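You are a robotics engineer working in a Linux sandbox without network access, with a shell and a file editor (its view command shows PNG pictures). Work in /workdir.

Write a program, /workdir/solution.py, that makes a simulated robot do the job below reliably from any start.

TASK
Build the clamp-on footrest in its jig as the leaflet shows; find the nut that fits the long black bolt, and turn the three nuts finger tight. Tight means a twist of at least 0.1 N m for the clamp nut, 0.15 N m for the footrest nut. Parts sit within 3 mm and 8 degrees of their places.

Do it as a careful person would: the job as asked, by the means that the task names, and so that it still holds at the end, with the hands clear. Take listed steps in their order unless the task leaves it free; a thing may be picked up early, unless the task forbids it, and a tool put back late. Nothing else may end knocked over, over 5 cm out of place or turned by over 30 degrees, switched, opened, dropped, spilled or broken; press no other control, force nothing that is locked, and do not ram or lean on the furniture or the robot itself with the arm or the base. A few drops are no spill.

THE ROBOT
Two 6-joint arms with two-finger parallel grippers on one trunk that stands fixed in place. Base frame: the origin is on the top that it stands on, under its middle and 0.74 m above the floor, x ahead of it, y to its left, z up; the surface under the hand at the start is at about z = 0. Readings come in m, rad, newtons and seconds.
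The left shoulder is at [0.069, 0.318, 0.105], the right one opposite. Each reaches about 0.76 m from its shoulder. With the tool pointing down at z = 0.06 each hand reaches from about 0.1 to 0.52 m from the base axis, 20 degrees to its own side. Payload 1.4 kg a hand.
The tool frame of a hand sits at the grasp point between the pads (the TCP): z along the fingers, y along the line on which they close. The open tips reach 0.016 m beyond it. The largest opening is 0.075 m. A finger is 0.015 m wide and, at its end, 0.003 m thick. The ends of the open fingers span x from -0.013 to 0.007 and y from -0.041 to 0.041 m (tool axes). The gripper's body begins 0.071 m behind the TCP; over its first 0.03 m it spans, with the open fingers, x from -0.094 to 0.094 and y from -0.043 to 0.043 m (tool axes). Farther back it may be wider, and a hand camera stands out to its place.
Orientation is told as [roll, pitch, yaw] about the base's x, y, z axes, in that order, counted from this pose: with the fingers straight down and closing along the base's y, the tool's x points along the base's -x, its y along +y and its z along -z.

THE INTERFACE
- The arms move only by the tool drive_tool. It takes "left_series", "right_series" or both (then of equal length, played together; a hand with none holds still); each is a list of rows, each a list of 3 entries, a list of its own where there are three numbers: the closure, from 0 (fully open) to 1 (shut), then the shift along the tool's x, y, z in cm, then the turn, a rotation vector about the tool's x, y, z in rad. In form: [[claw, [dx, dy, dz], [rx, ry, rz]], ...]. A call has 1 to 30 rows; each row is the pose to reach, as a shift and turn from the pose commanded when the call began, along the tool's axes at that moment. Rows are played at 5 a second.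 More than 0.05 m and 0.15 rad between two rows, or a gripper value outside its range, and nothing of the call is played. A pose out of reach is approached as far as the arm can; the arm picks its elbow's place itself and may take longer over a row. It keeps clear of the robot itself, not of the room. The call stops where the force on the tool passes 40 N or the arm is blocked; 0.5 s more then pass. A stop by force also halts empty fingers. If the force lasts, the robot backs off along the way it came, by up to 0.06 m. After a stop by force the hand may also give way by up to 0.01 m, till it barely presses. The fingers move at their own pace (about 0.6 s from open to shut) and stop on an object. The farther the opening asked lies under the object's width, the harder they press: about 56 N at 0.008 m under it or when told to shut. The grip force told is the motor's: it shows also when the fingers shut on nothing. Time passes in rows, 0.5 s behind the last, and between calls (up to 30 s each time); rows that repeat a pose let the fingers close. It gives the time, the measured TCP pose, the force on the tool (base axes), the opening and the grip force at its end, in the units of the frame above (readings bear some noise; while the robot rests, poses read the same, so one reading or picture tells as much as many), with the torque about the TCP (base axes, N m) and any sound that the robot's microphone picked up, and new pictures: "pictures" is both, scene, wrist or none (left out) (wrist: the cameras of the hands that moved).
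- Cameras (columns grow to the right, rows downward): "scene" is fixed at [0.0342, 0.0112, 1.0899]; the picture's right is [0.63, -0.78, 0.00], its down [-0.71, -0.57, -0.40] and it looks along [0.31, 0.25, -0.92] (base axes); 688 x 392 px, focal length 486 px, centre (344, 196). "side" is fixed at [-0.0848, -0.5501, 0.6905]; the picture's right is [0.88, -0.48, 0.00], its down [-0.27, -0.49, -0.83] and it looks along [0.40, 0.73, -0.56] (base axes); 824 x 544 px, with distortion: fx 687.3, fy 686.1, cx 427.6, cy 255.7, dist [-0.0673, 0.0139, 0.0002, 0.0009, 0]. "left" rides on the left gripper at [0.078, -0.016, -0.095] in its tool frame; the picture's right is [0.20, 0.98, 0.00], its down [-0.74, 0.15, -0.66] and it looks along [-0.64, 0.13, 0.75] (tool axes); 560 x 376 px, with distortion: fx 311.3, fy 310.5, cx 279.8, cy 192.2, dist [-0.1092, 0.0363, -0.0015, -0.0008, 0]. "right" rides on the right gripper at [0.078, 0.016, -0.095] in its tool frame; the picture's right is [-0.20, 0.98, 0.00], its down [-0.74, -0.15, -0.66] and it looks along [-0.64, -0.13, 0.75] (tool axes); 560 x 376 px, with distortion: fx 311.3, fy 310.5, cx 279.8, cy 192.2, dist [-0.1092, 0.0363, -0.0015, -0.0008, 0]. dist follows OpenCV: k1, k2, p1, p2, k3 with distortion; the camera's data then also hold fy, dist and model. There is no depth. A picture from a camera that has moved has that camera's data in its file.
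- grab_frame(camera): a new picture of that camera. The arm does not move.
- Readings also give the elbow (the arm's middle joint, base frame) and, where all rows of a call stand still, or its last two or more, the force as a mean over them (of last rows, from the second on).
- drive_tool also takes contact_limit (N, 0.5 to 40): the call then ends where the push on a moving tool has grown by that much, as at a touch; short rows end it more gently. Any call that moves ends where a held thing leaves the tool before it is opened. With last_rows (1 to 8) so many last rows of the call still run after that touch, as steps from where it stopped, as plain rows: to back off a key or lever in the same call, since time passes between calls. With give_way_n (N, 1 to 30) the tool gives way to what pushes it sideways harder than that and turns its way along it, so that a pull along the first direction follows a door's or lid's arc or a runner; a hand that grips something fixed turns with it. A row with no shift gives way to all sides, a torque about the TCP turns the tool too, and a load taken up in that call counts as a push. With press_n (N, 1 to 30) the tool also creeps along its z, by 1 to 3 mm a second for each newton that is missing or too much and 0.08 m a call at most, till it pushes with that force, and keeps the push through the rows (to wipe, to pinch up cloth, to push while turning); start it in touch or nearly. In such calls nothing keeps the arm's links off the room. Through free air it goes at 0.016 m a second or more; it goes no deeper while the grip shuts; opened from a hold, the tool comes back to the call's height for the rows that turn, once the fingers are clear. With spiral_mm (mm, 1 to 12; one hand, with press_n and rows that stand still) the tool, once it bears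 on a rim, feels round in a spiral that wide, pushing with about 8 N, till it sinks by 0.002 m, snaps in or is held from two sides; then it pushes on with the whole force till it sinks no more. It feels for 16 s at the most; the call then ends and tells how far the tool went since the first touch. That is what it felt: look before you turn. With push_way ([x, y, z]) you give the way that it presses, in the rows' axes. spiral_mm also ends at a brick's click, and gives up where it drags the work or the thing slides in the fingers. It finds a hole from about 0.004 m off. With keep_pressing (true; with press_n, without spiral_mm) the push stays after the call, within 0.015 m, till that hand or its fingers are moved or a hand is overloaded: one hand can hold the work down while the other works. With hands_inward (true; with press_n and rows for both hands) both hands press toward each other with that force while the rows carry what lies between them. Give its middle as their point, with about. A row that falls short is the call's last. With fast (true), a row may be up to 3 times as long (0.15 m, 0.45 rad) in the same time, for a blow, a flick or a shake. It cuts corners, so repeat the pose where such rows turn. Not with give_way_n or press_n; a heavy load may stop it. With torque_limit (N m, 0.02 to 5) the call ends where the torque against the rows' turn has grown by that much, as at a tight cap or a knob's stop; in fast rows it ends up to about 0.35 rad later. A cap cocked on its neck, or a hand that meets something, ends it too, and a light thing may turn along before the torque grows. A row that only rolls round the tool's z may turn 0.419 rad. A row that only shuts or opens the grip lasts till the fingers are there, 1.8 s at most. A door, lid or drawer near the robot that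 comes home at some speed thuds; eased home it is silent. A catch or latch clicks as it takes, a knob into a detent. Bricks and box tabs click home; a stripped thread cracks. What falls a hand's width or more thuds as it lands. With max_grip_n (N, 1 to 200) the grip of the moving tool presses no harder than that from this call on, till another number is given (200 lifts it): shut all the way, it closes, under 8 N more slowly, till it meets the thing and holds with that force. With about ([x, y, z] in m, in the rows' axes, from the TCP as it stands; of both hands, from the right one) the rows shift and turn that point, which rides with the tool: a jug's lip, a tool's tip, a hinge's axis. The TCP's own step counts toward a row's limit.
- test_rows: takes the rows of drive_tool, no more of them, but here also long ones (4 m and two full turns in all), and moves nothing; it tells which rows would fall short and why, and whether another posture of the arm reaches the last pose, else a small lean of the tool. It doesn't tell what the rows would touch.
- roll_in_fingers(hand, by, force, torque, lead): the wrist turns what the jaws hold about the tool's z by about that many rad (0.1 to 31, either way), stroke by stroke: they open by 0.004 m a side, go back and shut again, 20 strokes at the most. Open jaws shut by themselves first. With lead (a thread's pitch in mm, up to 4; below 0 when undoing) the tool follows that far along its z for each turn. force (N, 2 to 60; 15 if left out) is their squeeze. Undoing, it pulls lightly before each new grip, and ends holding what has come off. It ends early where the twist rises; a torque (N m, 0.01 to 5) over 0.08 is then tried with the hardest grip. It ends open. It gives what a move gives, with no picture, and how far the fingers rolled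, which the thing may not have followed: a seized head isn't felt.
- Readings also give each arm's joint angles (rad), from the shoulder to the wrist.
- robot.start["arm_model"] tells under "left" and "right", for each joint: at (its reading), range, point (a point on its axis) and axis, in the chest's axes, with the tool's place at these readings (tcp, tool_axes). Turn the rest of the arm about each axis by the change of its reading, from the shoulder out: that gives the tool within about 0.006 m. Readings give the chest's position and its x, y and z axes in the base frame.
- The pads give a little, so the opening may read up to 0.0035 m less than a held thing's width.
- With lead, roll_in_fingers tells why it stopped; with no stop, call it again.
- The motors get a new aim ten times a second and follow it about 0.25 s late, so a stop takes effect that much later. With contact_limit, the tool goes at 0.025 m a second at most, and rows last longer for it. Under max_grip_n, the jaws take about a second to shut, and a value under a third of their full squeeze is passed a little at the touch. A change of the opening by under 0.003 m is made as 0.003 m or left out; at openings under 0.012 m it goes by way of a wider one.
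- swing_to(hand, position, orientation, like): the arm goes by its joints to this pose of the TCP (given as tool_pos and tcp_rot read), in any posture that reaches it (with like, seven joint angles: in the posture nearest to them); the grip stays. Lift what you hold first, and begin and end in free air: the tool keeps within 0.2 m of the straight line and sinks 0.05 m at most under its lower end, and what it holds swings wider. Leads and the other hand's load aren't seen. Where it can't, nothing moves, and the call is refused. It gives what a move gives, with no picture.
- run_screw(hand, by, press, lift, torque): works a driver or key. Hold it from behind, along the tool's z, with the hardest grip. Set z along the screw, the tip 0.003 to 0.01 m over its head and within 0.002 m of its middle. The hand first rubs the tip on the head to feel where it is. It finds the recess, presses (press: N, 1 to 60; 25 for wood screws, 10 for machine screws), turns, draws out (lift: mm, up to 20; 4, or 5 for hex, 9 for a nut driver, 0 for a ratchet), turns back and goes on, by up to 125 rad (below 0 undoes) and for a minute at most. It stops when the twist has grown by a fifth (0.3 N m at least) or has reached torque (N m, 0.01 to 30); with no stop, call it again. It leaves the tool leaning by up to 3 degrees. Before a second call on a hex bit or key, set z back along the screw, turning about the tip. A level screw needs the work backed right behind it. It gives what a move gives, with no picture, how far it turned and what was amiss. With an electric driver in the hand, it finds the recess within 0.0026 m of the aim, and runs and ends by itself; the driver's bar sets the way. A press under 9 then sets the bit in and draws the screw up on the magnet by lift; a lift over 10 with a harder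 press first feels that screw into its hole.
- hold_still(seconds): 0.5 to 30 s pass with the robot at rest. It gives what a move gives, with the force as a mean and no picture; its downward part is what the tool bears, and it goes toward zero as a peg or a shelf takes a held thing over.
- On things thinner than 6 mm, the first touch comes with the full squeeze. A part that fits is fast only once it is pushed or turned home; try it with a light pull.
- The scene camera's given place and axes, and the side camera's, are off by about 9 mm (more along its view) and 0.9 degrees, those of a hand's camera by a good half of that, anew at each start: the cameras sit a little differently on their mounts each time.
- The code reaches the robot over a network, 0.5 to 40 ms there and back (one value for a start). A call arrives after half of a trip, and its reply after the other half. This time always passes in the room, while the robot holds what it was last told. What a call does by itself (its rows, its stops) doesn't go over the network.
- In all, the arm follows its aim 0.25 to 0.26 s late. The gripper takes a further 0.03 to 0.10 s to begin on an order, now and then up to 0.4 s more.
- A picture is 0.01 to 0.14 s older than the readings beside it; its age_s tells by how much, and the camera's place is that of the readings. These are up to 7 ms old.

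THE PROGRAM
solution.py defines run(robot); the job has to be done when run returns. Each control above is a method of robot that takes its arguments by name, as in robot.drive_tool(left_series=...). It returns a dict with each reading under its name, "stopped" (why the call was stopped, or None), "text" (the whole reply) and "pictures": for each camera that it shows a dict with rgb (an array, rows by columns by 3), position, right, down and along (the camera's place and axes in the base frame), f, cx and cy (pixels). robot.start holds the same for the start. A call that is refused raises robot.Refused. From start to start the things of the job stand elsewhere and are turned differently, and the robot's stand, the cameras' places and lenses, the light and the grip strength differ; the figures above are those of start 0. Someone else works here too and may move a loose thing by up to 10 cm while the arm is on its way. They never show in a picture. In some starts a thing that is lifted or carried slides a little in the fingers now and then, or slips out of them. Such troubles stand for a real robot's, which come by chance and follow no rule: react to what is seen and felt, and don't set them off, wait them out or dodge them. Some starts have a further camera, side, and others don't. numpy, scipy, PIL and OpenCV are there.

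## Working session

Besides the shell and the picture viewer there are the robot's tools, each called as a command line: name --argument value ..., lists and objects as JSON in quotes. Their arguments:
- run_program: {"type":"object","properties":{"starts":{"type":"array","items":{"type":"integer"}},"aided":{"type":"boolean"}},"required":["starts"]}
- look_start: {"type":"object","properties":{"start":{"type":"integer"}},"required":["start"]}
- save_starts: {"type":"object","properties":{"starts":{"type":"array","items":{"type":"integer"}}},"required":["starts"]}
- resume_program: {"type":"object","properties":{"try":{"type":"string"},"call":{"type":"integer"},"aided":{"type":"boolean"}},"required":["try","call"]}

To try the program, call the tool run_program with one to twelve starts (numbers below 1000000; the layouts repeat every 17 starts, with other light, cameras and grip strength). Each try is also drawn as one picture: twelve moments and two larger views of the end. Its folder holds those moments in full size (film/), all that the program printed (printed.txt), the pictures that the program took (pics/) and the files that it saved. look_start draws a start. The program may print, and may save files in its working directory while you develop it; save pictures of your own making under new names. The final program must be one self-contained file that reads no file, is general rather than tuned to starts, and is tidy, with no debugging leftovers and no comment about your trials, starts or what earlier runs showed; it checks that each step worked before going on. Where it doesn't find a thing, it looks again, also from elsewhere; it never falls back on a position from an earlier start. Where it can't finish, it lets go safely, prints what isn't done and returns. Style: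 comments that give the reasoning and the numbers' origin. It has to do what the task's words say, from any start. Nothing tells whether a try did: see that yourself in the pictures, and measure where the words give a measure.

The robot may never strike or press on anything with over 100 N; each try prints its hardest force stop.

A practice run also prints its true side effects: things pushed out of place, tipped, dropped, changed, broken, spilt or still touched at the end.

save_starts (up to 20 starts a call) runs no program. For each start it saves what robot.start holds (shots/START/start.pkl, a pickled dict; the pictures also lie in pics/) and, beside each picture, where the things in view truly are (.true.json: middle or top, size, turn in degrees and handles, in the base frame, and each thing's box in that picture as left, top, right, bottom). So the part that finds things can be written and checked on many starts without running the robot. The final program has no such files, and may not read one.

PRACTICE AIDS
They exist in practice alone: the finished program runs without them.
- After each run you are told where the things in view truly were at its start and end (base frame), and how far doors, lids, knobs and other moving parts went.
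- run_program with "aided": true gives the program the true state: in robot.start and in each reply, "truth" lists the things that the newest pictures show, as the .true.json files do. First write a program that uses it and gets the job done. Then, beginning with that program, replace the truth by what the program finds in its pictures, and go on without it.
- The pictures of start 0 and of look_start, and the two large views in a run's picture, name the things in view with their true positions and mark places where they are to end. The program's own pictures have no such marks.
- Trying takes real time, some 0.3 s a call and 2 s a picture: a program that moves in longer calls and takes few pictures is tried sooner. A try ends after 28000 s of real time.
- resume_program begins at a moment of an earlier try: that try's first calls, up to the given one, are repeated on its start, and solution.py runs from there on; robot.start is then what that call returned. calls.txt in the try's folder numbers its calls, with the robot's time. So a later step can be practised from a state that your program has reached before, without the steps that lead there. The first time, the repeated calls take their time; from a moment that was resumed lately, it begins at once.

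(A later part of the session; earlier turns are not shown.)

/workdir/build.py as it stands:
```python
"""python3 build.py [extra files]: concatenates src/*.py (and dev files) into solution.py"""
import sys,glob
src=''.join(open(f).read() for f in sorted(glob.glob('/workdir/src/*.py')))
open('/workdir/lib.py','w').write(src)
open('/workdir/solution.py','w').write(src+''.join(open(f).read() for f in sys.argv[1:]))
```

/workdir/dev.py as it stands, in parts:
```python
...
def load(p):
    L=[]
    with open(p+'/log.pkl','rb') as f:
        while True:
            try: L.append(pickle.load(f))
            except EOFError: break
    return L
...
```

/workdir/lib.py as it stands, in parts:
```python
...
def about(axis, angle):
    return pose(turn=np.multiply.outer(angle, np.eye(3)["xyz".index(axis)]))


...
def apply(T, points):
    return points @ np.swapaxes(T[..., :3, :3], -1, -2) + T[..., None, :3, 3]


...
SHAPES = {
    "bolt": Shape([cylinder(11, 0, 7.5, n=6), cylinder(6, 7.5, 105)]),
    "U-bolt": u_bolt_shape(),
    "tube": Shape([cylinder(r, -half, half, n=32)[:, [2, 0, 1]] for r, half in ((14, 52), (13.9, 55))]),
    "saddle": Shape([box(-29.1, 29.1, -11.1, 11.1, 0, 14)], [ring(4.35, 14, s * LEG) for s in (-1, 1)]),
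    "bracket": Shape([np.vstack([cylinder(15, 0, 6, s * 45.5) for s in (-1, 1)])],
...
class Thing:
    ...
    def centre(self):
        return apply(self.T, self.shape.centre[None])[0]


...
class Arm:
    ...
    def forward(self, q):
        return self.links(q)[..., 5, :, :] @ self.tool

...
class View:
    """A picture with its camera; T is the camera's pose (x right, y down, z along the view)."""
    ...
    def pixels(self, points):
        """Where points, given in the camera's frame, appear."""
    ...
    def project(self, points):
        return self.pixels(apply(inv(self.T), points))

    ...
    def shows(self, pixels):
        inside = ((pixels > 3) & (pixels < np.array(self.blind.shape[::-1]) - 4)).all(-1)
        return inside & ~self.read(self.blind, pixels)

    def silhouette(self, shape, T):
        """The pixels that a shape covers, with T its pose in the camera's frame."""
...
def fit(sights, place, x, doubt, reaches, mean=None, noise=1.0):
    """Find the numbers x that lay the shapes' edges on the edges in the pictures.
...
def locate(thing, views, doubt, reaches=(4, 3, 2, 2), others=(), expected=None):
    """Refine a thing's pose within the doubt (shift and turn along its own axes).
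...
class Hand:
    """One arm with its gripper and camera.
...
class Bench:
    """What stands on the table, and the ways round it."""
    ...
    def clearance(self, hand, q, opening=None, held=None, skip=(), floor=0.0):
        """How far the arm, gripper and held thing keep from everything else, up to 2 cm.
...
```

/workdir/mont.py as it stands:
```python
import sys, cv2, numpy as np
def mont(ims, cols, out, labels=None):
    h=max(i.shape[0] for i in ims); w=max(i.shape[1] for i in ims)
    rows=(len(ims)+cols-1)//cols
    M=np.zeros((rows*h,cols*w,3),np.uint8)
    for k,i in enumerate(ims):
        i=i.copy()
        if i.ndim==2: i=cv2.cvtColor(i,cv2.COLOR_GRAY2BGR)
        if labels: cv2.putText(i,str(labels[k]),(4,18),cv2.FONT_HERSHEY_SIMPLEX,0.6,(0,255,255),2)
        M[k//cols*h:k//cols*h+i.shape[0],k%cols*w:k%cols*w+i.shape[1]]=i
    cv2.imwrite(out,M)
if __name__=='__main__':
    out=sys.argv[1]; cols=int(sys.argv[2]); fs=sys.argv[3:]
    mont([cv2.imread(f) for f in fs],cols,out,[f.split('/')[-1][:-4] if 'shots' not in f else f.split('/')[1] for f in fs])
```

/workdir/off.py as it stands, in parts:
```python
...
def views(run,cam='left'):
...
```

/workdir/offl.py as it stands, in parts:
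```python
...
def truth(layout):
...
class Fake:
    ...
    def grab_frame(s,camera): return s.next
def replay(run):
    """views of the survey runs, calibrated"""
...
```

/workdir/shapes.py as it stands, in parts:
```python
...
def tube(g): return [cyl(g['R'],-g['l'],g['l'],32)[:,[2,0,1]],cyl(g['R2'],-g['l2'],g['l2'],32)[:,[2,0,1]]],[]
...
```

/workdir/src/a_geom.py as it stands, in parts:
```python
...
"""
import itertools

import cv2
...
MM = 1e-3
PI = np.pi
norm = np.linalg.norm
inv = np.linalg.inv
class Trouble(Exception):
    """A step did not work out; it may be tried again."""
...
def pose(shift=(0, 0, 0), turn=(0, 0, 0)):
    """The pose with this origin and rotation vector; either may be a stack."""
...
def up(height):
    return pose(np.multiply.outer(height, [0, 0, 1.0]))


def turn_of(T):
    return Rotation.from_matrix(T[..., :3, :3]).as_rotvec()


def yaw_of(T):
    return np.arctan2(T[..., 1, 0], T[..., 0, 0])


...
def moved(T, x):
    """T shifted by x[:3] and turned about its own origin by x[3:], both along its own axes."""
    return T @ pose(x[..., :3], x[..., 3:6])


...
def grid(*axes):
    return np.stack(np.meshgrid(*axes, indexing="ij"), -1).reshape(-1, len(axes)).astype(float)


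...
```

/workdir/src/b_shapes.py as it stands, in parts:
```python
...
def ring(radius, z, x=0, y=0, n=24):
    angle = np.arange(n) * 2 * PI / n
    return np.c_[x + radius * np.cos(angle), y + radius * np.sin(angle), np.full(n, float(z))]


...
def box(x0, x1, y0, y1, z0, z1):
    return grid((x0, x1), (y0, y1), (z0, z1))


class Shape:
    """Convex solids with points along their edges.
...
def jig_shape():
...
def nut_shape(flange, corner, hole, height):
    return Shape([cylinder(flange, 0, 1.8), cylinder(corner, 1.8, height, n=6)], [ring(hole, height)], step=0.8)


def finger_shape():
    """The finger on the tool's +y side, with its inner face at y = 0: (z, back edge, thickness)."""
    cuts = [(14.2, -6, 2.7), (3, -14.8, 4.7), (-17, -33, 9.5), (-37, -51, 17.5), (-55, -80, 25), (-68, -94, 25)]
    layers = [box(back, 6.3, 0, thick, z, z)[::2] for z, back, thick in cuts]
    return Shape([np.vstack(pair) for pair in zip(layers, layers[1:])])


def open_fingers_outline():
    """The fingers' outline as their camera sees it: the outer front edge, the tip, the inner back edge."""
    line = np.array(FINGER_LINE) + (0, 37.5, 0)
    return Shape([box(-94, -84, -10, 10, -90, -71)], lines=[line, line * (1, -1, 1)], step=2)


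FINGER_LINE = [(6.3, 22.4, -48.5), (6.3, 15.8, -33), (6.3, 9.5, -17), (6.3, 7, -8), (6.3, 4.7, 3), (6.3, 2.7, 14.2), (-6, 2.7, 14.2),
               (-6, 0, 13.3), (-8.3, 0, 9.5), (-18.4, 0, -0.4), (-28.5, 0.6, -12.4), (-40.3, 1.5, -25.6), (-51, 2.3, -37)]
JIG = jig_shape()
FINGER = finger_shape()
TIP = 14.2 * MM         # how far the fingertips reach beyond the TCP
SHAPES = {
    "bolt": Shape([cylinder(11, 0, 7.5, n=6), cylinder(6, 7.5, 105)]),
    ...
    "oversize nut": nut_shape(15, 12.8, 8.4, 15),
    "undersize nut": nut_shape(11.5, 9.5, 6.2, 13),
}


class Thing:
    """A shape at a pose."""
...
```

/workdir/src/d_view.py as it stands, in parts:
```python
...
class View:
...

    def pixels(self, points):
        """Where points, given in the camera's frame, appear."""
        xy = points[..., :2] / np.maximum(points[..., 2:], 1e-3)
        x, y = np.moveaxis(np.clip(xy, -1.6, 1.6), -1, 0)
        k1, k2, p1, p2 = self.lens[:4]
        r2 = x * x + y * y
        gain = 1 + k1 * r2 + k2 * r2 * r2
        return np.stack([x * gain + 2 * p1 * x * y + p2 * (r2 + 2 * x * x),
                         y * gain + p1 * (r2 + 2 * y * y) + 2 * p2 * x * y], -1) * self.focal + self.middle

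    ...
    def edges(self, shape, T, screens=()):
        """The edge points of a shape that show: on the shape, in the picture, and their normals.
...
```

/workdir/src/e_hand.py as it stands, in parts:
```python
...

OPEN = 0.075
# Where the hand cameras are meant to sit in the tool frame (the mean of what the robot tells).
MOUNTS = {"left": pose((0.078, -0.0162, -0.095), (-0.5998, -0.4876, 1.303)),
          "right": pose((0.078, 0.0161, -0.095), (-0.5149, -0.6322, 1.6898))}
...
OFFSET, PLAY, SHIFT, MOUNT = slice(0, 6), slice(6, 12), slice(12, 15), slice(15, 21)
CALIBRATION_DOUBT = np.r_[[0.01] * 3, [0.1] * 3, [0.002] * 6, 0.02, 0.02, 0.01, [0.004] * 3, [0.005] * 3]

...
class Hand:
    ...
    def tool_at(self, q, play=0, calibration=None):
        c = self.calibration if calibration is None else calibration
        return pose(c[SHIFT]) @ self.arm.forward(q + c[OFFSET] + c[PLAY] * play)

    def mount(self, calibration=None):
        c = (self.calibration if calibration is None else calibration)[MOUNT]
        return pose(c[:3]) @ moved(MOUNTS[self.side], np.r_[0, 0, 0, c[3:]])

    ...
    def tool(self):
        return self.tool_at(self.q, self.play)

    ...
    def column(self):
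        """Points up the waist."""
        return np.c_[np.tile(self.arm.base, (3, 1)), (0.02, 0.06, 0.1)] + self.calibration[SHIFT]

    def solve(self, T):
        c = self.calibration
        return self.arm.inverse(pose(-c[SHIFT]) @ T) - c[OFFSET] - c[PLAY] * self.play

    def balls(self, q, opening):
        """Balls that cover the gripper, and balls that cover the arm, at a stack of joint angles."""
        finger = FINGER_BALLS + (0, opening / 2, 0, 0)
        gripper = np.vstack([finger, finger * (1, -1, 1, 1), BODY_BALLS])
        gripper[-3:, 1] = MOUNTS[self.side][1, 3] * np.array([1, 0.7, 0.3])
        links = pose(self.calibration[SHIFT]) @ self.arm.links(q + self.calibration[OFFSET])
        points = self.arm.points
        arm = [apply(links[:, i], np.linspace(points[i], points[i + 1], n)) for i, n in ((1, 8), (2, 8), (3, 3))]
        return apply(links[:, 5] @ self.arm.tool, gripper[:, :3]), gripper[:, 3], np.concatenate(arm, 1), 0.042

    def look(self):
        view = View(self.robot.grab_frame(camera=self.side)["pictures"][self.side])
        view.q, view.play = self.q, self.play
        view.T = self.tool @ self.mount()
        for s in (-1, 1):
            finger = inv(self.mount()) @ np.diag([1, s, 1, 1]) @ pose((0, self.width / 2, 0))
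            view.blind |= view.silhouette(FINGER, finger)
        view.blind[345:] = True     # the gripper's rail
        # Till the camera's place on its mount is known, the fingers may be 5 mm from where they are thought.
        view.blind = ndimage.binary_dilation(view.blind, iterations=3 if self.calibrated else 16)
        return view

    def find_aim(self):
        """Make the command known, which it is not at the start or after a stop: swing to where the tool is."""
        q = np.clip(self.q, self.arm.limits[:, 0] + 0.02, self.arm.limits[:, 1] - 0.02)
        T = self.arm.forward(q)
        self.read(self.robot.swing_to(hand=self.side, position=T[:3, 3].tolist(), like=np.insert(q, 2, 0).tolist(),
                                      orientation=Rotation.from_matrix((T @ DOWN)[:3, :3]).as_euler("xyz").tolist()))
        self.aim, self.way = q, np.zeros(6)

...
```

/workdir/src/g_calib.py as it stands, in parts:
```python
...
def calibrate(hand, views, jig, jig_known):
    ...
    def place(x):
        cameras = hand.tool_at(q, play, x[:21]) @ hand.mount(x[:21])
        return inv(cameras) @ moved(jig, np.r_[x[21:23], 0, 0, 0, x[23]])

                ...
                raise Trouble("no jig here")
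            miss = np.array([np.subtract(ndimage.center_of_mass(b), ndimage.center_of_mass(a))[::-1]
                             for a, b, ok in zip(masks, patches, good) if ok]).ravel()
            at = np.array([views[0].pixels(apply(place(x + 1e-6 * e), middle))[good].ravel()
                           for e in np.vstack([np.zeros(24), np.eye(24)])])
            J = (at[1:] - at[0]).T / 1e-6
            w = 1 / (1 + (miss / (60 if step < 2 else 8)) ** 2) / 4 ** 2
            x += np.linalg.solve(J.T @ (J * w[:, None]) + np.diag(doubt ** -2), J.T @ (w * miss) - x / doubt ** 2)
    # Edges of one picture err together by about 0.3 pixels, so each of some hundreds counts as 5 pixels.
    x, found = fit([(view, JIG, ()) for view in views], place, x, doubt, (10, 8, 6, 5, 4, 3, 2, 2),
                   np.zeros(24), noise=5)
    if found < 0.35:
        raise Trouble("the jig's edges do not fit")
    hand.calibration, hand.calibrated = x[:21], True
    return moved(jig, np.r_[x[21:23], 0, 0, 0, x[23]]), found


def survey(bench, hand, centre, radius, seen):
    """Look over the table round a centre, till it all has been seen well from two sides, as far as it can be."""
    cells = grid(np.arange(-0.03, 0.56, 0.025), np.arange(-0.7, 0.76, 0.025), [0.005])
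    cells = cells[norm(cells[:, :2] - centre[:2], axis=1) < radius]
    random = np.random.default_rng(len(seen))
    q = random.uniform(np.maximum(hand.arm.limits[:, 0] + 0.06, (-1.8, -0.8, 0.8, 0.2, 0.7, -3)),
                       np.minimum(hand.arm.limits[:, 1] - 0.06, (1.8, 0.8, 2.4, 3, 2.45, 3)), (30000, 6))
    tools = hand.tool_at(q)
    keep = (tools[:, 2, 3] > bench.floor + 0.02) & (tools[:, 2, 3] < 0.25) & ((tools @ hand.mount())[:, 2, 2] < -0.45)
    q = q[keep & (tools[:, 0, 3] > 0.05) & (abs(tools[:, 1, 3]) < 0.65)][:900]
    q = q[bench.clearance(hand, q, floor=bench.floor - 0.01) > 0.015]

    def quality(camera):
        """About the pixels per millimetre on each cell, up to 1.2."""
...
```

View /workdir/v/a.png

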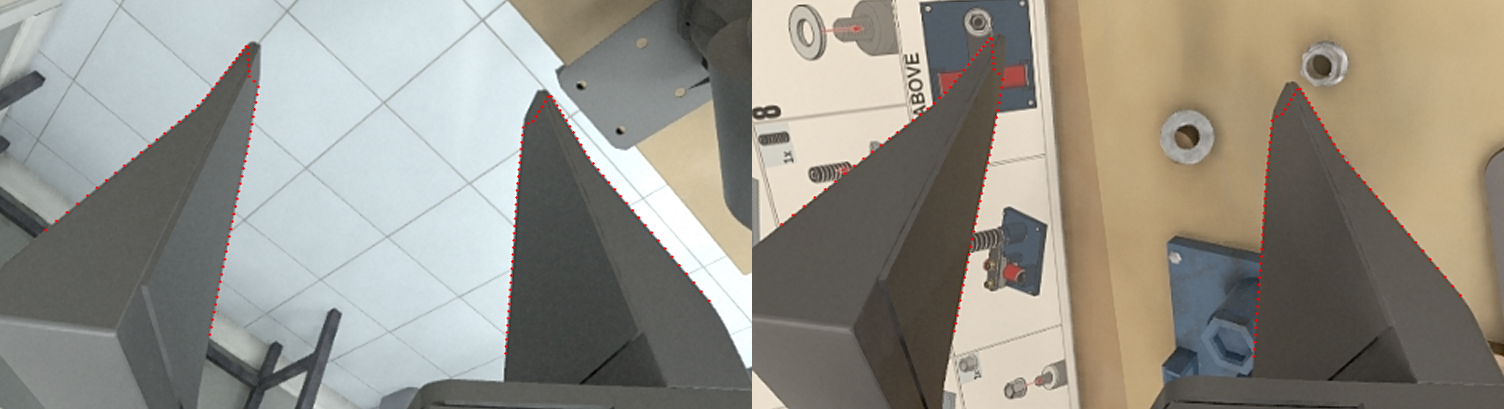

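```bash
cd /workdir; python3 - <<'E'
s=open('src/b_shapes.py').read()
old=s[s.index("def open_fingers_outline"):s.index("JIG = jig_shape()")]
new='''def open_fingers_outline():
    """The open fingers' outline as their camera sees it: each one's outer front and inner back edge."""
    front = [(6.2, 22.4, -48.2), (6.3, 15.9, -32.7), (6.4, 8.5, -15.5), (6, 7, -9.4), (6.4, 4.5, 3.2), (6, 3, 13.1)]
    back = [(5, 0, 14.5), (-6.1, -0.1, 13.5), (-8.8, -0.2, 10.1), (-18.2, -0.1, 0), (-28.9, 0.7, -11.9),
            (-40.8, 1.5, -25), (-51.3, 2.2, -36.7)]
    lines = [np.add(line, (0, 37.5, 0)) * (1, s, 1) for line in (front, back) for s in (-1, 1)]
    return Shape([box(-94, -84, -10, 10, -90, -71)], lines=lines, step=2)


'''
s=s.replace(old,new).replace("FINGER = finger_shape()\n","FINGER = finger_shape()\nOPEN_FINGERS = open_fingers_outline()\n").replace("TIP = 14.2 * MM ","TIP = 14.5 * MM ").replace("(14.2, -6, 2.7)","(14.5, -6, 2.7)")
open('src/b_shapes.py','w').write(s)

s=open('src/e_hand.py').read()
old=s[s.index("    def look(self):"):s.index("    def find_aim")]
new='''    def look(self):
        view = View(self.robot.grab_frame(camera=self.side)["pictures"][self.side])
        view.q, view.play, view.width = self.q, self.play, self.width
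        return self.place_camera(view)

    def place_camera(self, view):
        """Give a view of this hand its camera's pose, and blind it to the gripper."""
        view.T = self.tool_at(view.q, view.play) @ self.mount()
        blind = np.zeros_like(view.blind)
        blind[RAIL_ROW:] = True
        for s in (-1, 1):
            blind |= view.silhouette(FINGER, inv(self.mount()) @ np.diag([1, s, 1, 1]) @ pose((0, view.width / 2, 0)))
        # Till the camera's place on its mount is known, the fingers may be 6 mm from where they are thought.
        view.blind = ndimage.binary_dilation(blind, iterations=3 if self.calibrated else 16)
        return view

'''
s=s.replace(old,new)
s=s.replace("OPEN = 0.075\n","OPEN = 0.075\nRAIL_ROW = 338          # below this row of a hand's picture the gripper's rail may show\n")
s=s.replace("CALIBRATION_DOUBT = np.r_[[0.01] * 3, [0.1] * 3, [0.002] * 6, 0.02, 0.02, 0.01, [0.004] * 3, [0.005] * 3]",
"CALIBRATION_DOUBT = np.r_[0.015, 0.007, 0.01, [0.1] * 3, [0.002] * 6, [0.003] * 3, [0.004] * 3, [0.005] * 3]\n# The fingertips are only millimetres from where they are read although they are turned by degrees, so\n# the shift is counted at the TCP in this posture, in the middle of the arm's range.\nMIDDLE = np.array([0, 0.44, 1.3, 1.41, PI / 2, 0])")
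s=s.replace('''        return pose(c[SHIFT]) @ self.arm.forward(q + c[OFFSET] + c[PLAY] * play)
''','''        return pose(self.shift(c)) @ self.arm.forward(q + c[OFFSET] + c[PLAY] * play)

    def shift(self, calibration=None):
        c = self.calibration if calibration is None else calibration
        read, true = self.arm.forward([MIDDLE, MIDDLE + c[OFFSET]])[:, :3, 3]
        return c[SHIFT] + read - true
''')
s=s.replace("+ self.calibration[SHIFT]\n","+ self.shift()\n").replace("pose(-c[SHIFT])","pose(-self.shift())").replace("pose(self.calibration[SHIFT])","pose(self.shift())")
open('src/e_hand.py','w').write(s)

s=open('src/g_calib.py').read()
old=s[s.index("    # Edges of one picture err"):s.index("def survey")]
new='''    # Edges of one picture err together by about 0.3 pixels, so each of some hundreds counts as 5 pixels.
    sights = [(view, JIG, ()) for view in views]
    x, _ = fit(sights, place, x, doubt, (10, 8, 6, 5, 4, 3), np.zeros(24), noise=5)
    # Now the fingers are near enough to be matched too. They tie the camera to the tool.
    hand.calibration, hand.calibrated = x[:21], True
    bare = [copy.copy(hand.place_camera(view)) for view in views if view.width > OPEN - 0.001]
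    for view in bare:
        view.blind = np.arange(len(view.blind))[:, None] + 0 * view.blind > RAIL_ROW
    x, _ = fit(sights + [(view, OPEN_FINGERS, ()) for view in bare],
               lambda x: np.concatenate([place(x), [inv(hand.mount(x[:21]))] * len(bare)]),
               x, doubt, (10, 8, 6, 4, 3, 2, 2), np.zeros(24), noise=5)
    found = fit(sights, place, x, np.full(24, 1e-9), (2,))[1]
    if found < 0.35:
        hand.calibration, hand.calibrated = np.zeros(21), False
        raise Trouble("the jig's edges do not fit")
    hand.calibration = x[:21]
    for view in views:
        hand.place_camera(view)
    return moved(jig, np.r_[x[21:23], 0, 0, 0, x[23]]), found


'''
s=s.replace(old,new)
open('src/g_calib.py','w').write(s)
s=open('src/a_geom.py').read().replace("import itertools\n","import copy\nimport itertools\n"); open('src/a_geom.py','w').write(s)
E
python3 build.py; cat > t.py <<'E'
from offl import *
np.set_printoptions(precision=0,suppress=True,linewidth=200)
for run in sorted(glob.glob('runs/00[67]_start*')):
    s=int(run.split('start')[1]); B,h,V,jig,scene=replay(run); T,J=truth(s)
    E=[]
    for v in V[:10]:
        Tj,f=locate(Thing('jig',jig,JIG),[v],[.002]*3+[.01]*3); E.append(np.r_[(Tj[:3,3]-jig[:3,3])*1e3,turn_of(inv(jig)@Tj)*1e3,f])
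    E=np.array(E)
    print(s,(jig[:2,3]-J[:2])*1000,'%.3f'%yaw_of(jig),h.calibration*1000,'rms',np.sqrt((E**2).mean(0)).round(1).tolist())
    pickle.dump((h.calibration,jig),open(run+'/cal.pkl','wb'))
q=np.array([0.595,-0.724,2.361,1.435,1.04,1.623]); B,h,V,jig,scene=replay('runs/007_start9'); B.paper_x[:]=.6
print(B.clearance(h,q)*1000); h.calibration[:]=0; print(B.clearance(h,q)*1000,h.tool_at(q)[:3,3]*1000)
g,r,a,_=h.balls(q[None],OPEN); d=norm(g[0][:,None]-np.vstack([h.column,a[0,:8]]),axis=-1)-r[:,None]-.042; print(d.min()*1000,np.unravel_index(d.argmin(),d.shape),len(r)); print(a[0]*1000)
E
python3 t.py
```

```text
0 [1. 1.] -0.009 [  2.   0.  -4.   4. -30.  25.  -3.  -0.   1.   1.  -0.  -0.   1.   0.  -0.   0.  -2.   0.  -2.  -1.  -4.] rms [0.5, 0.3, 1.0, 3.3, 8.4, 2.0, 0.7]
15 [-1. -2.] -0.011 [  2.   2. -13. -20.  -0.  36.  -2.  -0.   0.  -0.   0.  -0.  -0.  -0.  -2.   1.  -1.   2.   7.   6.   6.] rms [0.3, 0.4, 0.6, 5.4, 7.7, 2.4, 0.7]
1 [0. 0.] 0.004 [ -1.  -2.  -3.  18.  -4. -12.  -1.  -1.  -1.  -1.  -0.  -0.  -0.   0.  -0.   4.   2.  -6.  -7.  -2.  -4.] rms [0.5, 0.5, 0.8, 3.7, 4.8, 3.0, 0.7]
10 [-0. -4.] 0.002 [  0.  -0.  -0.   2.  34. -79.  -1.  -1.  -1.  -2.   1.  -0.  -0.   0.  -2.   1.  -1.  -1.  -2.   4.   1.] rms [0.6, 0.5, 0.5, 5.6, 14.4, 2.3, 0.7]
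12 [-3. -3.] -0.030 [   1.   -3.    1.  -66.  -72. -155.   -3.    1.    0.   -0.   -1.   -1.   -0.    0.   -2.    2.   -1.   -8.   10.    1.    1.] rms [0.9, 0.7, 1.6, 9.7, 9.4, 2.5, 0.6]
13 [-0. -0.] 0.011 [ 0. -2. -3. 16. 23. 13. -1. -0. -1. -2.  0. -0.  0.  0. -1. -4.  3.  2. -2.  3.  0.] rms [0.3, 0.4, 0.6, 3.9, 7.1, 2.6, 0.7]
16 [-0. -2.] 0.012 [  1.   1. -15. -48.  -1.  26.  -3.  -0.  -1.  -2.  -1.   0.  -0.   0.  -2.   7.   2.  -6.  -7.   5.  -1.] rms [0.6, 0.5, 0.6, 8.0, 10.0, 4.4, 0.7]
5 [-1.  1.] -0.005 [  0.   3.  -1. -14. -54.  58.  -2.   1.  -2.  -1.  -0.   1.   1.   1.   1.  -0.   0.   3.  -2.   8.   7.] rms [0.6, 0.4, 1.1, 9.4, 12.0, 3.8, 0.7]
6 [ 2. -3.] -0.005 [ 0. -4. -8. 49. 34. 42. -3. -0. -0. -1. -1. -0. -0. -0.  0. -2.  5.  2. -1. -3. -5.] rms [0.3, 0.6, 0.5, 6.1, 4.0, 2.2, 0.7]
9 [ 0. -2.] -0.001 [ -1.  -0.  -8. -98. -11.  17.  -2.  -1.   0.  -0.   1.  -0.   0.  -0.  -1.  -7.   0.   3.  -1.   1.   5.] rms [0.3, 0.4, 0.8, 6.8, 4.6, 2.9, 0.7]
[20.]
[20.] [ 82. 138. 152.]
12.295590688849279 (np.int64(1), np.int64(4)) 523
[[ 76. 289. 105.]
 [ 56. 303. 133.]
 [ 35. 317. 162.]
 [ 14. 331. 190.]
 [ -6. 345. 218.]
 [-27. 359. 246.]
 [-48. 373. 275.]
 [-68. 387. 303.]
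 [-68. 387. 303.]
 [-39. 367. 309.]
 [-10. 347. 315.]
 [ 20. 327. 322.]
 [ 49. 307. 328.]
 [ 79. 287. 334.]
 [108. 267. 340.]
 [137. 247. 347.]
 [137. 247. 347.]
 [139. 246. 310.]
 [142. 245. 273.]]
```

```bash
cd /workdir; cat >> offl.py <<'E'
def fast(run):
    """like replay, with the stored calibration"""
    L=dev.load(run); R=Fake(L[0][2]); hs=[Hand(R,s) for s in('left','right')]; B=Bench(hs); h=hs[0]; V=[]
    h.calibration,jig=pickle.load(open(run+'/cal.pkl','rb')); h.calibrated=True
    for n,k,r in L[1:]:
        if 'left_joint angles' in r:
            for g in hs: g.read(r)
        if n=='grab_frame' and k['camera']=='left': R.next=r; V.append(h.look())
    return B,h,V,jig
def true_things(run,jig):
    T,J=truth(int(run.split('start')[1])); G=jig@inv(pose(J)); out=[]
    for k,c,yaw,tilt in T:
        sh=SHAPES[k]; P=G@pose(c)@about('z',np.radians(yaw+(90 if k=='tube' else 0)))@pose(-sh.centre); t=Thing(k,P); t.tilt=tilt; out.append(t)
    return out
RUNS=sorted(glob.glob('/workdir/runs/00[67]_start*'))
E
cat > t.py <<'E'
from offl import *
from collections import defaultdict
S=defaultdict(list)
for run in RUNS:
    B,h,V,jig=fast(run); TT=true_things(run,jig); tab=[]
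    for v in V:
        f=np.log(cv2.GaussianBlur(v.rgb,(0,0),0.8).astype(np.float32)+4); F=np.dstack([f.mean(2),f[...,0]-f[...,2],f[...,0]-f[...,1]])
        warm=(F[...,1]>0.25)&~v.blind; ref=np.median(F[warm],0); F-=ref; tab.append(ref)
        for t in TT+[Thing('jig',jig,JIG),Thing('paper',pose((.66,jig[1,3],.2)),Shape([box(0,1,-60,60,-20,20)]))]:
            if t.kind not in('paper',) and not v.shows(v.project(t.centre[None]))[0]: continue
            m=ndimage.binary_erosion(v.silhouette(t.shape,inv(v.T)@t.T),iterations=2)&~v.blind
            if m.sum()>60 and apply(inv(v.T),t.centre[None])[0,2]>0.05: S[t.kind].append(np.median(F[m],0))
        S['table'].append(np.percentile(F[warm],5,axis=0)); S['table'].append(np.percentile(F[warm],95,axis=0))
    print(run[-7:],np.median(tab,0),np.std(tab,0))
for k,v in S.items(): print('%14s'%k,len(v),*np.percentile(v,[10,50,90],axis=0).T)
E
python3 t.py
```

```text
_start0 [4.72 0.51 0.15] [0.08 0.02 0.01]
start15 [5.01 0.39 0.1 ] [0.08 0.01 0.01]
_start1 [4.71 0.51 0.17] [0.09 0.02 0.01]
start10 [4.67 0.43 0.16] [0.09 0.01 0.01]
start12 [4.9  0.51 0.17] [0.08 0.01 0.01]
start13 [4.66 0.33 0.07] [0.09 0.02 0.01]
start16 [4.76 0.62 0.25] [0.09 0.1  0.04]
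_start5 [4.75 0.56 0.2 ] [0.09 0.02 0.01]
_start6 [4.8  0.45 0.15] [0.07 0.01 0.01]
_start9 [4.95 0.5  0.2 ] [0.1  0.01 0.01]
          tube 76 [-0.67 -0.53 -0.37] [0.67 0.83 0.95] [0.88 0.98 1.09]
        saddle 81 [-0.06  0.2   0.37] [-0.45 -0.42 -0.36] [-0.15 -0.14 -0.12]
       bracket 105 [-1.01 -0.68 -0.36] [-0.43 -0.39 -0.35] [-0.13 -0.11 -0.09]
        washer 106 [-0.01  0.13  0.37] [-0.45 -0.4  -0.3 ] [-0.16 -0.13 -0.1 ]
     clamp nut 164 [-0.46 -0.28 -0.04] [0.05 0.14 0.22] [-0.03 -0.    0.02]
  oversize nut 109 [-0.23 -0.08  0.14] [-0.41 -0.34 -0.29] [-0.13 -0.11 -0.09]
 undersize nut 92 [-0.22 -0.07  0.11] [-0.4  -0.33 -0.28] [-0.13 -0.1  -0.09]
           jig 127 [-0.64 -0.43 -0.22] [-1.   -0.95 -0.76] [-0.44 -0.41 -0.29]
         paper 30 [0.35 0.6  0.73] [-0.48 -0.39 -0.36] [-0.18 -0.13 -0.12]
         table 518 [-0.63 -0.05  0.27] [-0.12  0.01  0.12] [-0.04  0.    0.08]
  footrest nut 73 [-0.32 -0.12  0.13] [-0.39 -0.32 -0.27] [-0.13 -0.1  -0.08]
        U-bolt 79 [-0.27 -0.18 -0.03] [-0.38 -0.31 -0.13] [-0.12 -0.09 -0.04]
        rubber 78 [-1.36 -1.18 -0.88] [-0.44 -0.39 -0.3 ] [-0.15 -0.12 -0.08]
          bolt 49 [-1.68 -1.22 -0.81] [-0.34 -0.26 -0.13] [-0.1  -0.06 -0.01]
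```

```bash
cd /workdir; python3 - <<'E'
s=open('src/d_view.py').read()
s=s.replace('''    def pixels(self, points):''','''    @functools.cached_property
    def grain(self):
        """The direction of the edge at each pixel, as a complex number with twice its angle, up to 1 long."""
        smooth = cv2.GaussianBlur(self.image, (0, 0), 0.7)
        slope = (cv2.Sobel(smooth, cv2.CV_32F, 1, 0) + 1j * cv2.Sobel(smooth, cv2.CV_32F, 0, 1)) / 8
        return ((slope ** 2).sum(2) / ((abs(slope) ** 2).sum(2) + 3 ** 2)).astype(np.complex64)

    def pixels(self, points):''',1)
s+='''

def scan(thing, views, shifts, turns=(np.eye(4),), others=()):
    """Try the thing at these shifts (base axes) and turns (its own axes).

    Returns the best pose and its score: 1 if the pictures have an edge along all of its edges, 0 by chance.
    """
    best = thing.T, -1
    for turn in turns:
        T, total, count = thing.T @ turn, 0, 0
        centre = apply(T, thing.shape.centre[None])
        for view in views:
            camera = inv(view.T)
            _, pixels, normals = view.edges(thing.shape, camera @ T,
                                            [(other.shape, camera @ other.T) for other in others if other is not thing])
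            every = slice(None, None, len(pixels) // 120 + 1)
            at = pixels[every] + (view.project(centre + shifts) - view.project(centre))[:, None]
            agree = (view.read(view.grain, at) * (normals[every] @ (1, -1j)) ** 2).real
            total, count = total + (agree * view.shows(at)).sum(1), count + at.shape[1]
        if count and total.max() / max(count, 40) > best[1]:
            best = pose(shifts[total.argmax()]) @ T, total.max() / max(count, 40)
    return best


def square(half, step, heights=(0,)):
    steps = np.arange(-round(half / step), round(half / step) + 1) * step
    return grid(steps, steps, heights)
'''
open('src/d_view.py','w').write(s)
s=open('src/a_geom.py').read().replace("import itertools\n","import functools\nimport itertools\n"); open('src/a_geom.py','w').write(s)
s=open('src/b_shapes.py').read()
s=s.replace('''    "undersize nut": nut_shape(11.5, 9.5, 6.2, 13),
''','''    "undersize nut": nut_shape(11.5, 9.5, 6.2, 13),
    # A3 card that leans back at 63 degrees; its origin is in the middle of its front edge.
    "leaflet": Shape([np.array([(x, y, z) for x, z in ((0, 0), (135, 265), (193, 0)) for y in (-210, 210)], float)], step=6),
''')
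open('src/b_shapes.py','w').write(s)
E
cat > src/h_find.py <<'E'


# ---------------------------------------------------------------------------------- finding parts

DARK, GREY, RED, BRASS, PAPER, BARE = range(6)
SILVER_NUTS = ("footrest nut", "oversize nut", "undersize nut")
# For each kind: its colour, and the turn about its z after which it looks the same (0: any).
LOOKS = {"bolt": (DARK, PI / 3), "U-bolt": (GREY, PI), "tube": (RED, PI), "saddle": (GREY, PI),
         "bracket": (DARK, 2 * PI), "rubber": (DARK, 0), "washer": (GREY, 0), "clamp nut": (BRASS, PI / 3),
         "leaflet": (PAPER, 2 * PI), **{kind: (GREY, PI / 3) for kind in SILVER_NUTS}}


def ramp(value, none, full):
    return np.clip((value - none) / (full - none), 0, 1)


def tones(rgb):
    """Logarithms of brightness, of red over blue and of red over green: light only adds to them."""
    log = np.log(cv2.GaussianBlur(rgb, (0, 0), 0.8).astype(np.float32) + 4)
    return np.dstack([log.mean(2), log[..., 0] - log[..., 2], log[..., 0] - log[..., 1]])


def table_tone(views, jig):
    """The tones of the mat round the jig, in this camera and this light."""
    around = apply(jig, np.vstack([ring(r, 0, n=40) for r in (105, 125)]) * MM)
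    pixels = [view.project(around) for view in views]
    return np.median(np.vstack([view.read(tones(view.rgb), at[view.shows(at)]) for view, at in zip(views, pixels)]), 0)


def colours(view):
    """How much each pixel looks like each colour, from 0 to 1.

    Against the table, red over blue is -0.4 on grey, black and white things, -0.95 on the jig and
    +0.15 on brass; brightness is -0.4 to -1.4 on black, -0.3 to 0.4 on steel and 0.6 on paper;
    red over green is +1 on the tube. Brass differs so little that it is told by its contrasts.
    """
    light, warm, red = np.moveaxis(tones(view.rgb) - view.table.astype(np.float32), 2, 0)
    table = (abs(warm) < 0.12) & ~view.blind
    light = light - (np.median(light[table]) if table.mean() > 0.05 else 0)
    neutral = ramp(warm, -0.1, -0.25) * ramp(warm, -0.8, -0.6)
    busy = np.sqrt(cv2.GaussianBlur((light - cv2.GaussianBlur(light, (0, 0), 3)) ** 2, (0, 0), 1.5))
    return np.dstack([ramp(light, -0.15, -0.45) * ramp(warm, -0.03, -0.18) * ramp(warm, -0.8, -0.6),
                      neutral * ramp(light, -0.8, -0.45), ramp(red, 0.3, 0.55),
                      ramp(busy, 0.03, 0.1) * ramp(warm, -0.15, 0) * ramp(red, 0.15, 0.06),
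                      neutral * ramp(light, 0, 0.3),
                      ramp(abs(warm), 0.2, 0.12) * ramp(busy, 0.035, 0.02)]).astype(np.float32)


class Chart:
    """The colours of the space over the table, at a few heights, averaged over some views.

    A point inside a thing has the thing's colour from every side, and a point beside it has not.
    """
    STEP = 2.5 * MM
    LEVELS = np.array([2, 6, 12, 24, 45, 65, 95]) * MM

    def __init__(self, views, centre, half):
        self.views = views
        n = 4 * int(half / self.STEP / 2)
        self.corner = centre[:2] - (n - 1) / 2 * self.STEP
        coarse = (np.arange(n // 4) * 4 + 1.5) * self.STEP
        points = grid(self.LEVELS, self.corner[0] + coarse, self.corner[1] + coarse)[:, [1, 2, 0]]
        total = np.zeros((len(self.LEVELS), n, n, 7), np.float32)
        for view in views:
            image = np.dstack([colours(view), np.ones(view.blind.shape, np.float32)]) * ~view.blind[..., None]
            local = apply(inv(view.T), points).reshape(len(self.LEVELS), n // 4, n // 4, 3)
            for level, at in zip(total, local):
                pixels = cv2.resize(view.pixels(at).astype(np.float32), (n, n))
                weight = cv2.resize(((at[..., 2] > 0.03) / (0.04 + (at ** 2).sum(2))).astype(np.float32), (n, n))
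                for part in (slice(0, 4), slice(4, 7)):
                    level[..., part] += cv2.remap(np.ascontiguousarray(image[..., part]), pixels, None,
                                                  cv2.INTER_LINEAR) * weight[..., None]
        self.shares = total[..., :6] / (total[..., 6:] + 0.5)

    def place(self, cell):
        return np.r_[self.corner + np.multiply(cell, self.STEP), 0]

    def at(self, points, colour, level=0):
        cells = np.round((points[..., :2] - self.corner) / self.STEP).astype(int)
        inside = ((cells >= 0) & (cells < self.shares.shape[1])).all(-1)
        cells = cells.clip(0, self.shares.shape[1] - 1)
        return inside * self.shares[level, cells[..., 0], cells[..., 1], colour]

    def peaks(self, kind, rest, yaws, count):
        """Poses (the rest pose, turned and shifted) at which the kind's colour fills its shape and no more."""
        shape, colour = SHAPES[kind], LOOKS[kind][0]
        margin = 0.02 if kind == "leaflet" else 0.007
        reach = int((norm(apply(rest, shape.corners)[:, :2], axis=1).max() + margin) / self.STEP) + 1
        steps = np.arange(-reach, reach + 1) * self.STEP
        points = grid(self.LEVELS, steps, steps)[:, [1, 2, 0]]
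        distance = shape.distance(apply(inv(rest), points), 2 * margin).reshape(-1, len(steps), len(steps))
        inside = distance < 0.5 * MM
        beside = (distance > 0.35 * margin) & (distance < margin)
        if kind == "leaflet":       # only its front counts; behind it is the wall
            front = (points[:, 0] < 0.05).reshape(distance.shape) & (self.LEVELS < 0.03)[:, None, None]
            inside, beside = inside & front, beside & front
        beside &= inside.any((1, 2), keepdims=True)
        kernels = (inside / inside.sum() - 0.8 * beside / beside.sum()).astype(np.float32)
        scores = []
        for yaw in yaws:
            turn = cv2.getRotationMatrix2D((reach, reach), np.degrees(yaw), 1)
            scores.append(sum(cv2.filter2D(np.ascontiguousarray(level[..., colour]), -1,
                                           cv2.warpAffine(kernel, turn, kernel.shape), borderType=cv2.BORDER_CONSTANT)
                              for level, kernel in zip(self.shares, kernels) if kernel.any()))
        score, turn = np.max(scores, 0), np.argmax(scores, 0)
        cells = np.argwhere((score == ndimage.maximum_filter(score, 61 if kind == "leaflet" else 11)) & (score > 0.12))
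        cells = sorted(map(tuple, cells), key=lambda cell: -score[cell])[:count]
        return [(pose(self.place(cell)) @ about("z", yaws[turn[cell]]) @ rest, score[cell]) for cell in cells]

    def best_views(self, thing, count=5):
        """The nearest views that show the thing."""
        def share(view):
            local = apply(inv(view.T) @ thing.T, thing.shape.points[::5])
            return (view.shows(view.pixels(local)) & (local[:, 2] > 0.03)).mean() ** 2 / norm(local.mean(0))
        shares = [share(view) for view in self.views]
        return [self.views[i] for i in np.argsort(shares)[::-1][:count] if shares[i] > 0.3 * max(shares) > 0]
E
python3 build.py; cat > t.py <<'E'
from offl import *
REST={k:np.eye(4) for k in LOOKS}; REST['tube']=up(.014); REST['U-bolt']=up(.003); REST['bracket']=up(.006)
ims=[]
for run in RUNS:
    B,h,V,jig=fast(run); TT=true_things(run,jig); tab=table_tone(V[:10],jig)
    for v in V: v.table=tab
    t=time.time(); C=Chart(V,jig[:3,3],0.45); t1=time.time()-t; o=[]
    for k in LOOKS:
        if k in('oversize nut','undersize nut'): continue
        per=LOOKS[k][1]; yaws=[0] if per<2 else np.arange(0,PI,PI/16)
        if k=='leaflet': yaws=np.arange(-.2,.21,.04)
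        P=C.peaks(k,REST[k],yaws,20)
        if k=='leaflet': o.append(str([(p[:2,3].round(3).tolist(),round(float(np.degrees(yaw_of(p)))),round(float(s),2)) for p,s in P[:3]])); continue
        for t in TT:
            if t.kind==k:
                d=[norm((Thing(k,p).centre-t.centre)[:2]) for p,s in P]; i=int(np.argmin(d)); o.append('%s#%d %.0fmm %.2f'%(k[:6],i,d[i]*1e3,P[i][1]))
    print(run[-7:],'%.1f'%t1,'; '.join(o))
    if len(ims)<4: S=C.shares[1][::-1,::-1]; ims+=[(255*S[...,[0,1,2]]).astype(np.uint8),(255*S[...,[3,4,5]]).astype(np.uint8)]
mont(ims,4,'v/a.png')
E
python3 t.py
```

```text
_start0 2.2 bolt#1 2mm 0.39; U-bolt#2 1mm 0.51; tube#0 5mm 0.59; saddle#0 1mm 0.76; bracke#0 1mm 0.68; rubber#0 2mm 0.58; washer#1 2mm 0.66; clamp #1 1mm 0.58; clamp #0 2mm 0.63; [([0.511, 0.308], -2, 0.52), ([-0.099, 0.466], 0, 0.49), ([-0.099, 0.661], -5, 0.47)]; footre#6 2mm 0.50
start15 2.1 bolt#12 37mm 0.31; U-bolt#15 294mm 0.49; tube#0 5mm 0.61; saddle#10 2mm 0.56; bracke#0 2mm 0.59; rubber#0 2mm 0.60; washer#0 2mm 0.74; clamp #0 4mm 0.69; clamp #1 2mm 0.56; [([0.41, -0.056], 5, 0.54), ([0.42, -0.163], 9, 0.47), ([0.605, -0.153], 0, 0.27)]; footre#0 2mm 0.53
_start1 2.0 bolt#16 3mm 0.27; U-bolt#8 339mm 0.50; tube#0 2mm 0.57; saddle#0 4mm 0.77; bracke#0 2mm 0.66; rubber#0 3mm 0.61; washer#0 1mm 0.73; clamp #0 1mm 0.61; clamp #1 4mm 0.49; [([-0.101, 0.465], 0, 0.56), ([0.499, 0.435], 2, 0.5), ([-0.101, 0.667], -2, 0.43)]; footre#9 1mm 0.48
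start10 2.0 bolt#4 4mm 0.34; U-bolt#12 2mm 0.49; tube#0 1mm 0.66; saddle#0 2mm 0.75; bracke#0 5mm 0.56; rubber#0 1mm 0.60; washer#0 2mm 0.74; clamp #0 1mm 0.65; clamp #1 4mm 0.52; [([0.409, 0.148], -2, 0.52), ([0.559, 0.111], -9, 0.28), ([0.601, 0.331], -11, 0.27)]; footre#3 1mm 0.52
start12 1.8 bolt#10 4mm 0.32; U-bolt#5 1mm 0.51; tube#0 3mm 0.65; saddle#0 1mm 0.71; bracke#0 1mm 0.72; rubber#0 3mm 0.63; washer#1 2mm 0.69; clamp #0 2mm 0.64; clamp #1 4mm 0.64; [([-0.104, 0.259], 0, 0.66), ([-0.104, 0.371], -5, 0.6), ([0.501, 0.069], -5, 0.55)]; footre#2 2mm 0.54
start13 1.8 bolt#4 3mm 0.33; U-bolt#8 331mm 0.50; tube#0 1mm 0.61; saddle#0 4mm 0.73; bracke#0 2mm 0.66; rubber#0 2mm 0.61; washer#0 3mm 0.70; clamp #0 2mm 0.65; clamp #1 2mm 0.61; [([-0.101, 0.457], 0, 0.52), ([0.504, 0.432], 0, 0.51), ([-0.101, 0.674], -5, 0.45)]; footre#12 82mm 0.46
start16 1.9 bolt#14 3mm 0.30; U-bolt#1 1mm 0.53; tube#0 7mm 0.64; saddle#0 1mm 0.78; bracke#0 1mm 0.62; rubber#0 3mm 0.62; washer#14 5mm 0.48; clamp #0 1mm 0.66; clamp #1 2mm 0.59; [([0.439, 0.132], 2, 0.52), ([0.679, 0.332], -7, 0.24), ([-0.151, 0.415], -11, 0.23)]; footre#1 1mm 0.53
_start5 1.9 bolt#2 5mm 0.34; U-bolt#1 1mm 0.53; tube#0 7mm 0.66; saddle#0 3mm 0.70; bracke#0 1mm 0.66; rubber#0 2mm 0.59; washer#18 2mm 0.48; clamp #0 4mm 0.58; clamp #7 3mm 0.40; [([0.498, 0.163], -5, 0.54), ([-0.102, 0.468], 0, 0.51), ([-0.102, 0.208], 2, 0.41)]; footre#6 88mm 0.49
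_start6 1.9 bolt#8 5mm 0.32; U-bolt#6 297mm 0.50; tube#0 4mm 0.68; saddle#0 2mm 0.71; bracke#0 1mm 0.70; rubber#0 1mm 0.61; washer#0 2mm 0.69; clamp #1 2mm 0.56; clamp #0 2mm 0.67; [([-0.099, 0.113], 0, 0.57), ([0.503, 0.171], -2, 0.52), ([-0.099, 0.208], -2, 0.51)]; footre#2 1mm 0.53
_start9 1.7 bolt#9 2mm 0.33; U-bolt#4 2mm 0.51; tube#0 2mm 0.57; saddle#0 2mm 0.80; bracke#0 2mm 0.69; rubber#0 3mm 0.65; washer#2 2mm 0.63; clamp #0 1mm 0.67; clamp #1 2mm 0.65; [([0.494, 0.135], -5, 0.51), ([-0.101, 0.258], -2, 0.39), ([0.532, 0.38], -11, 0.35)]; footre#1 1mm 0.55
```

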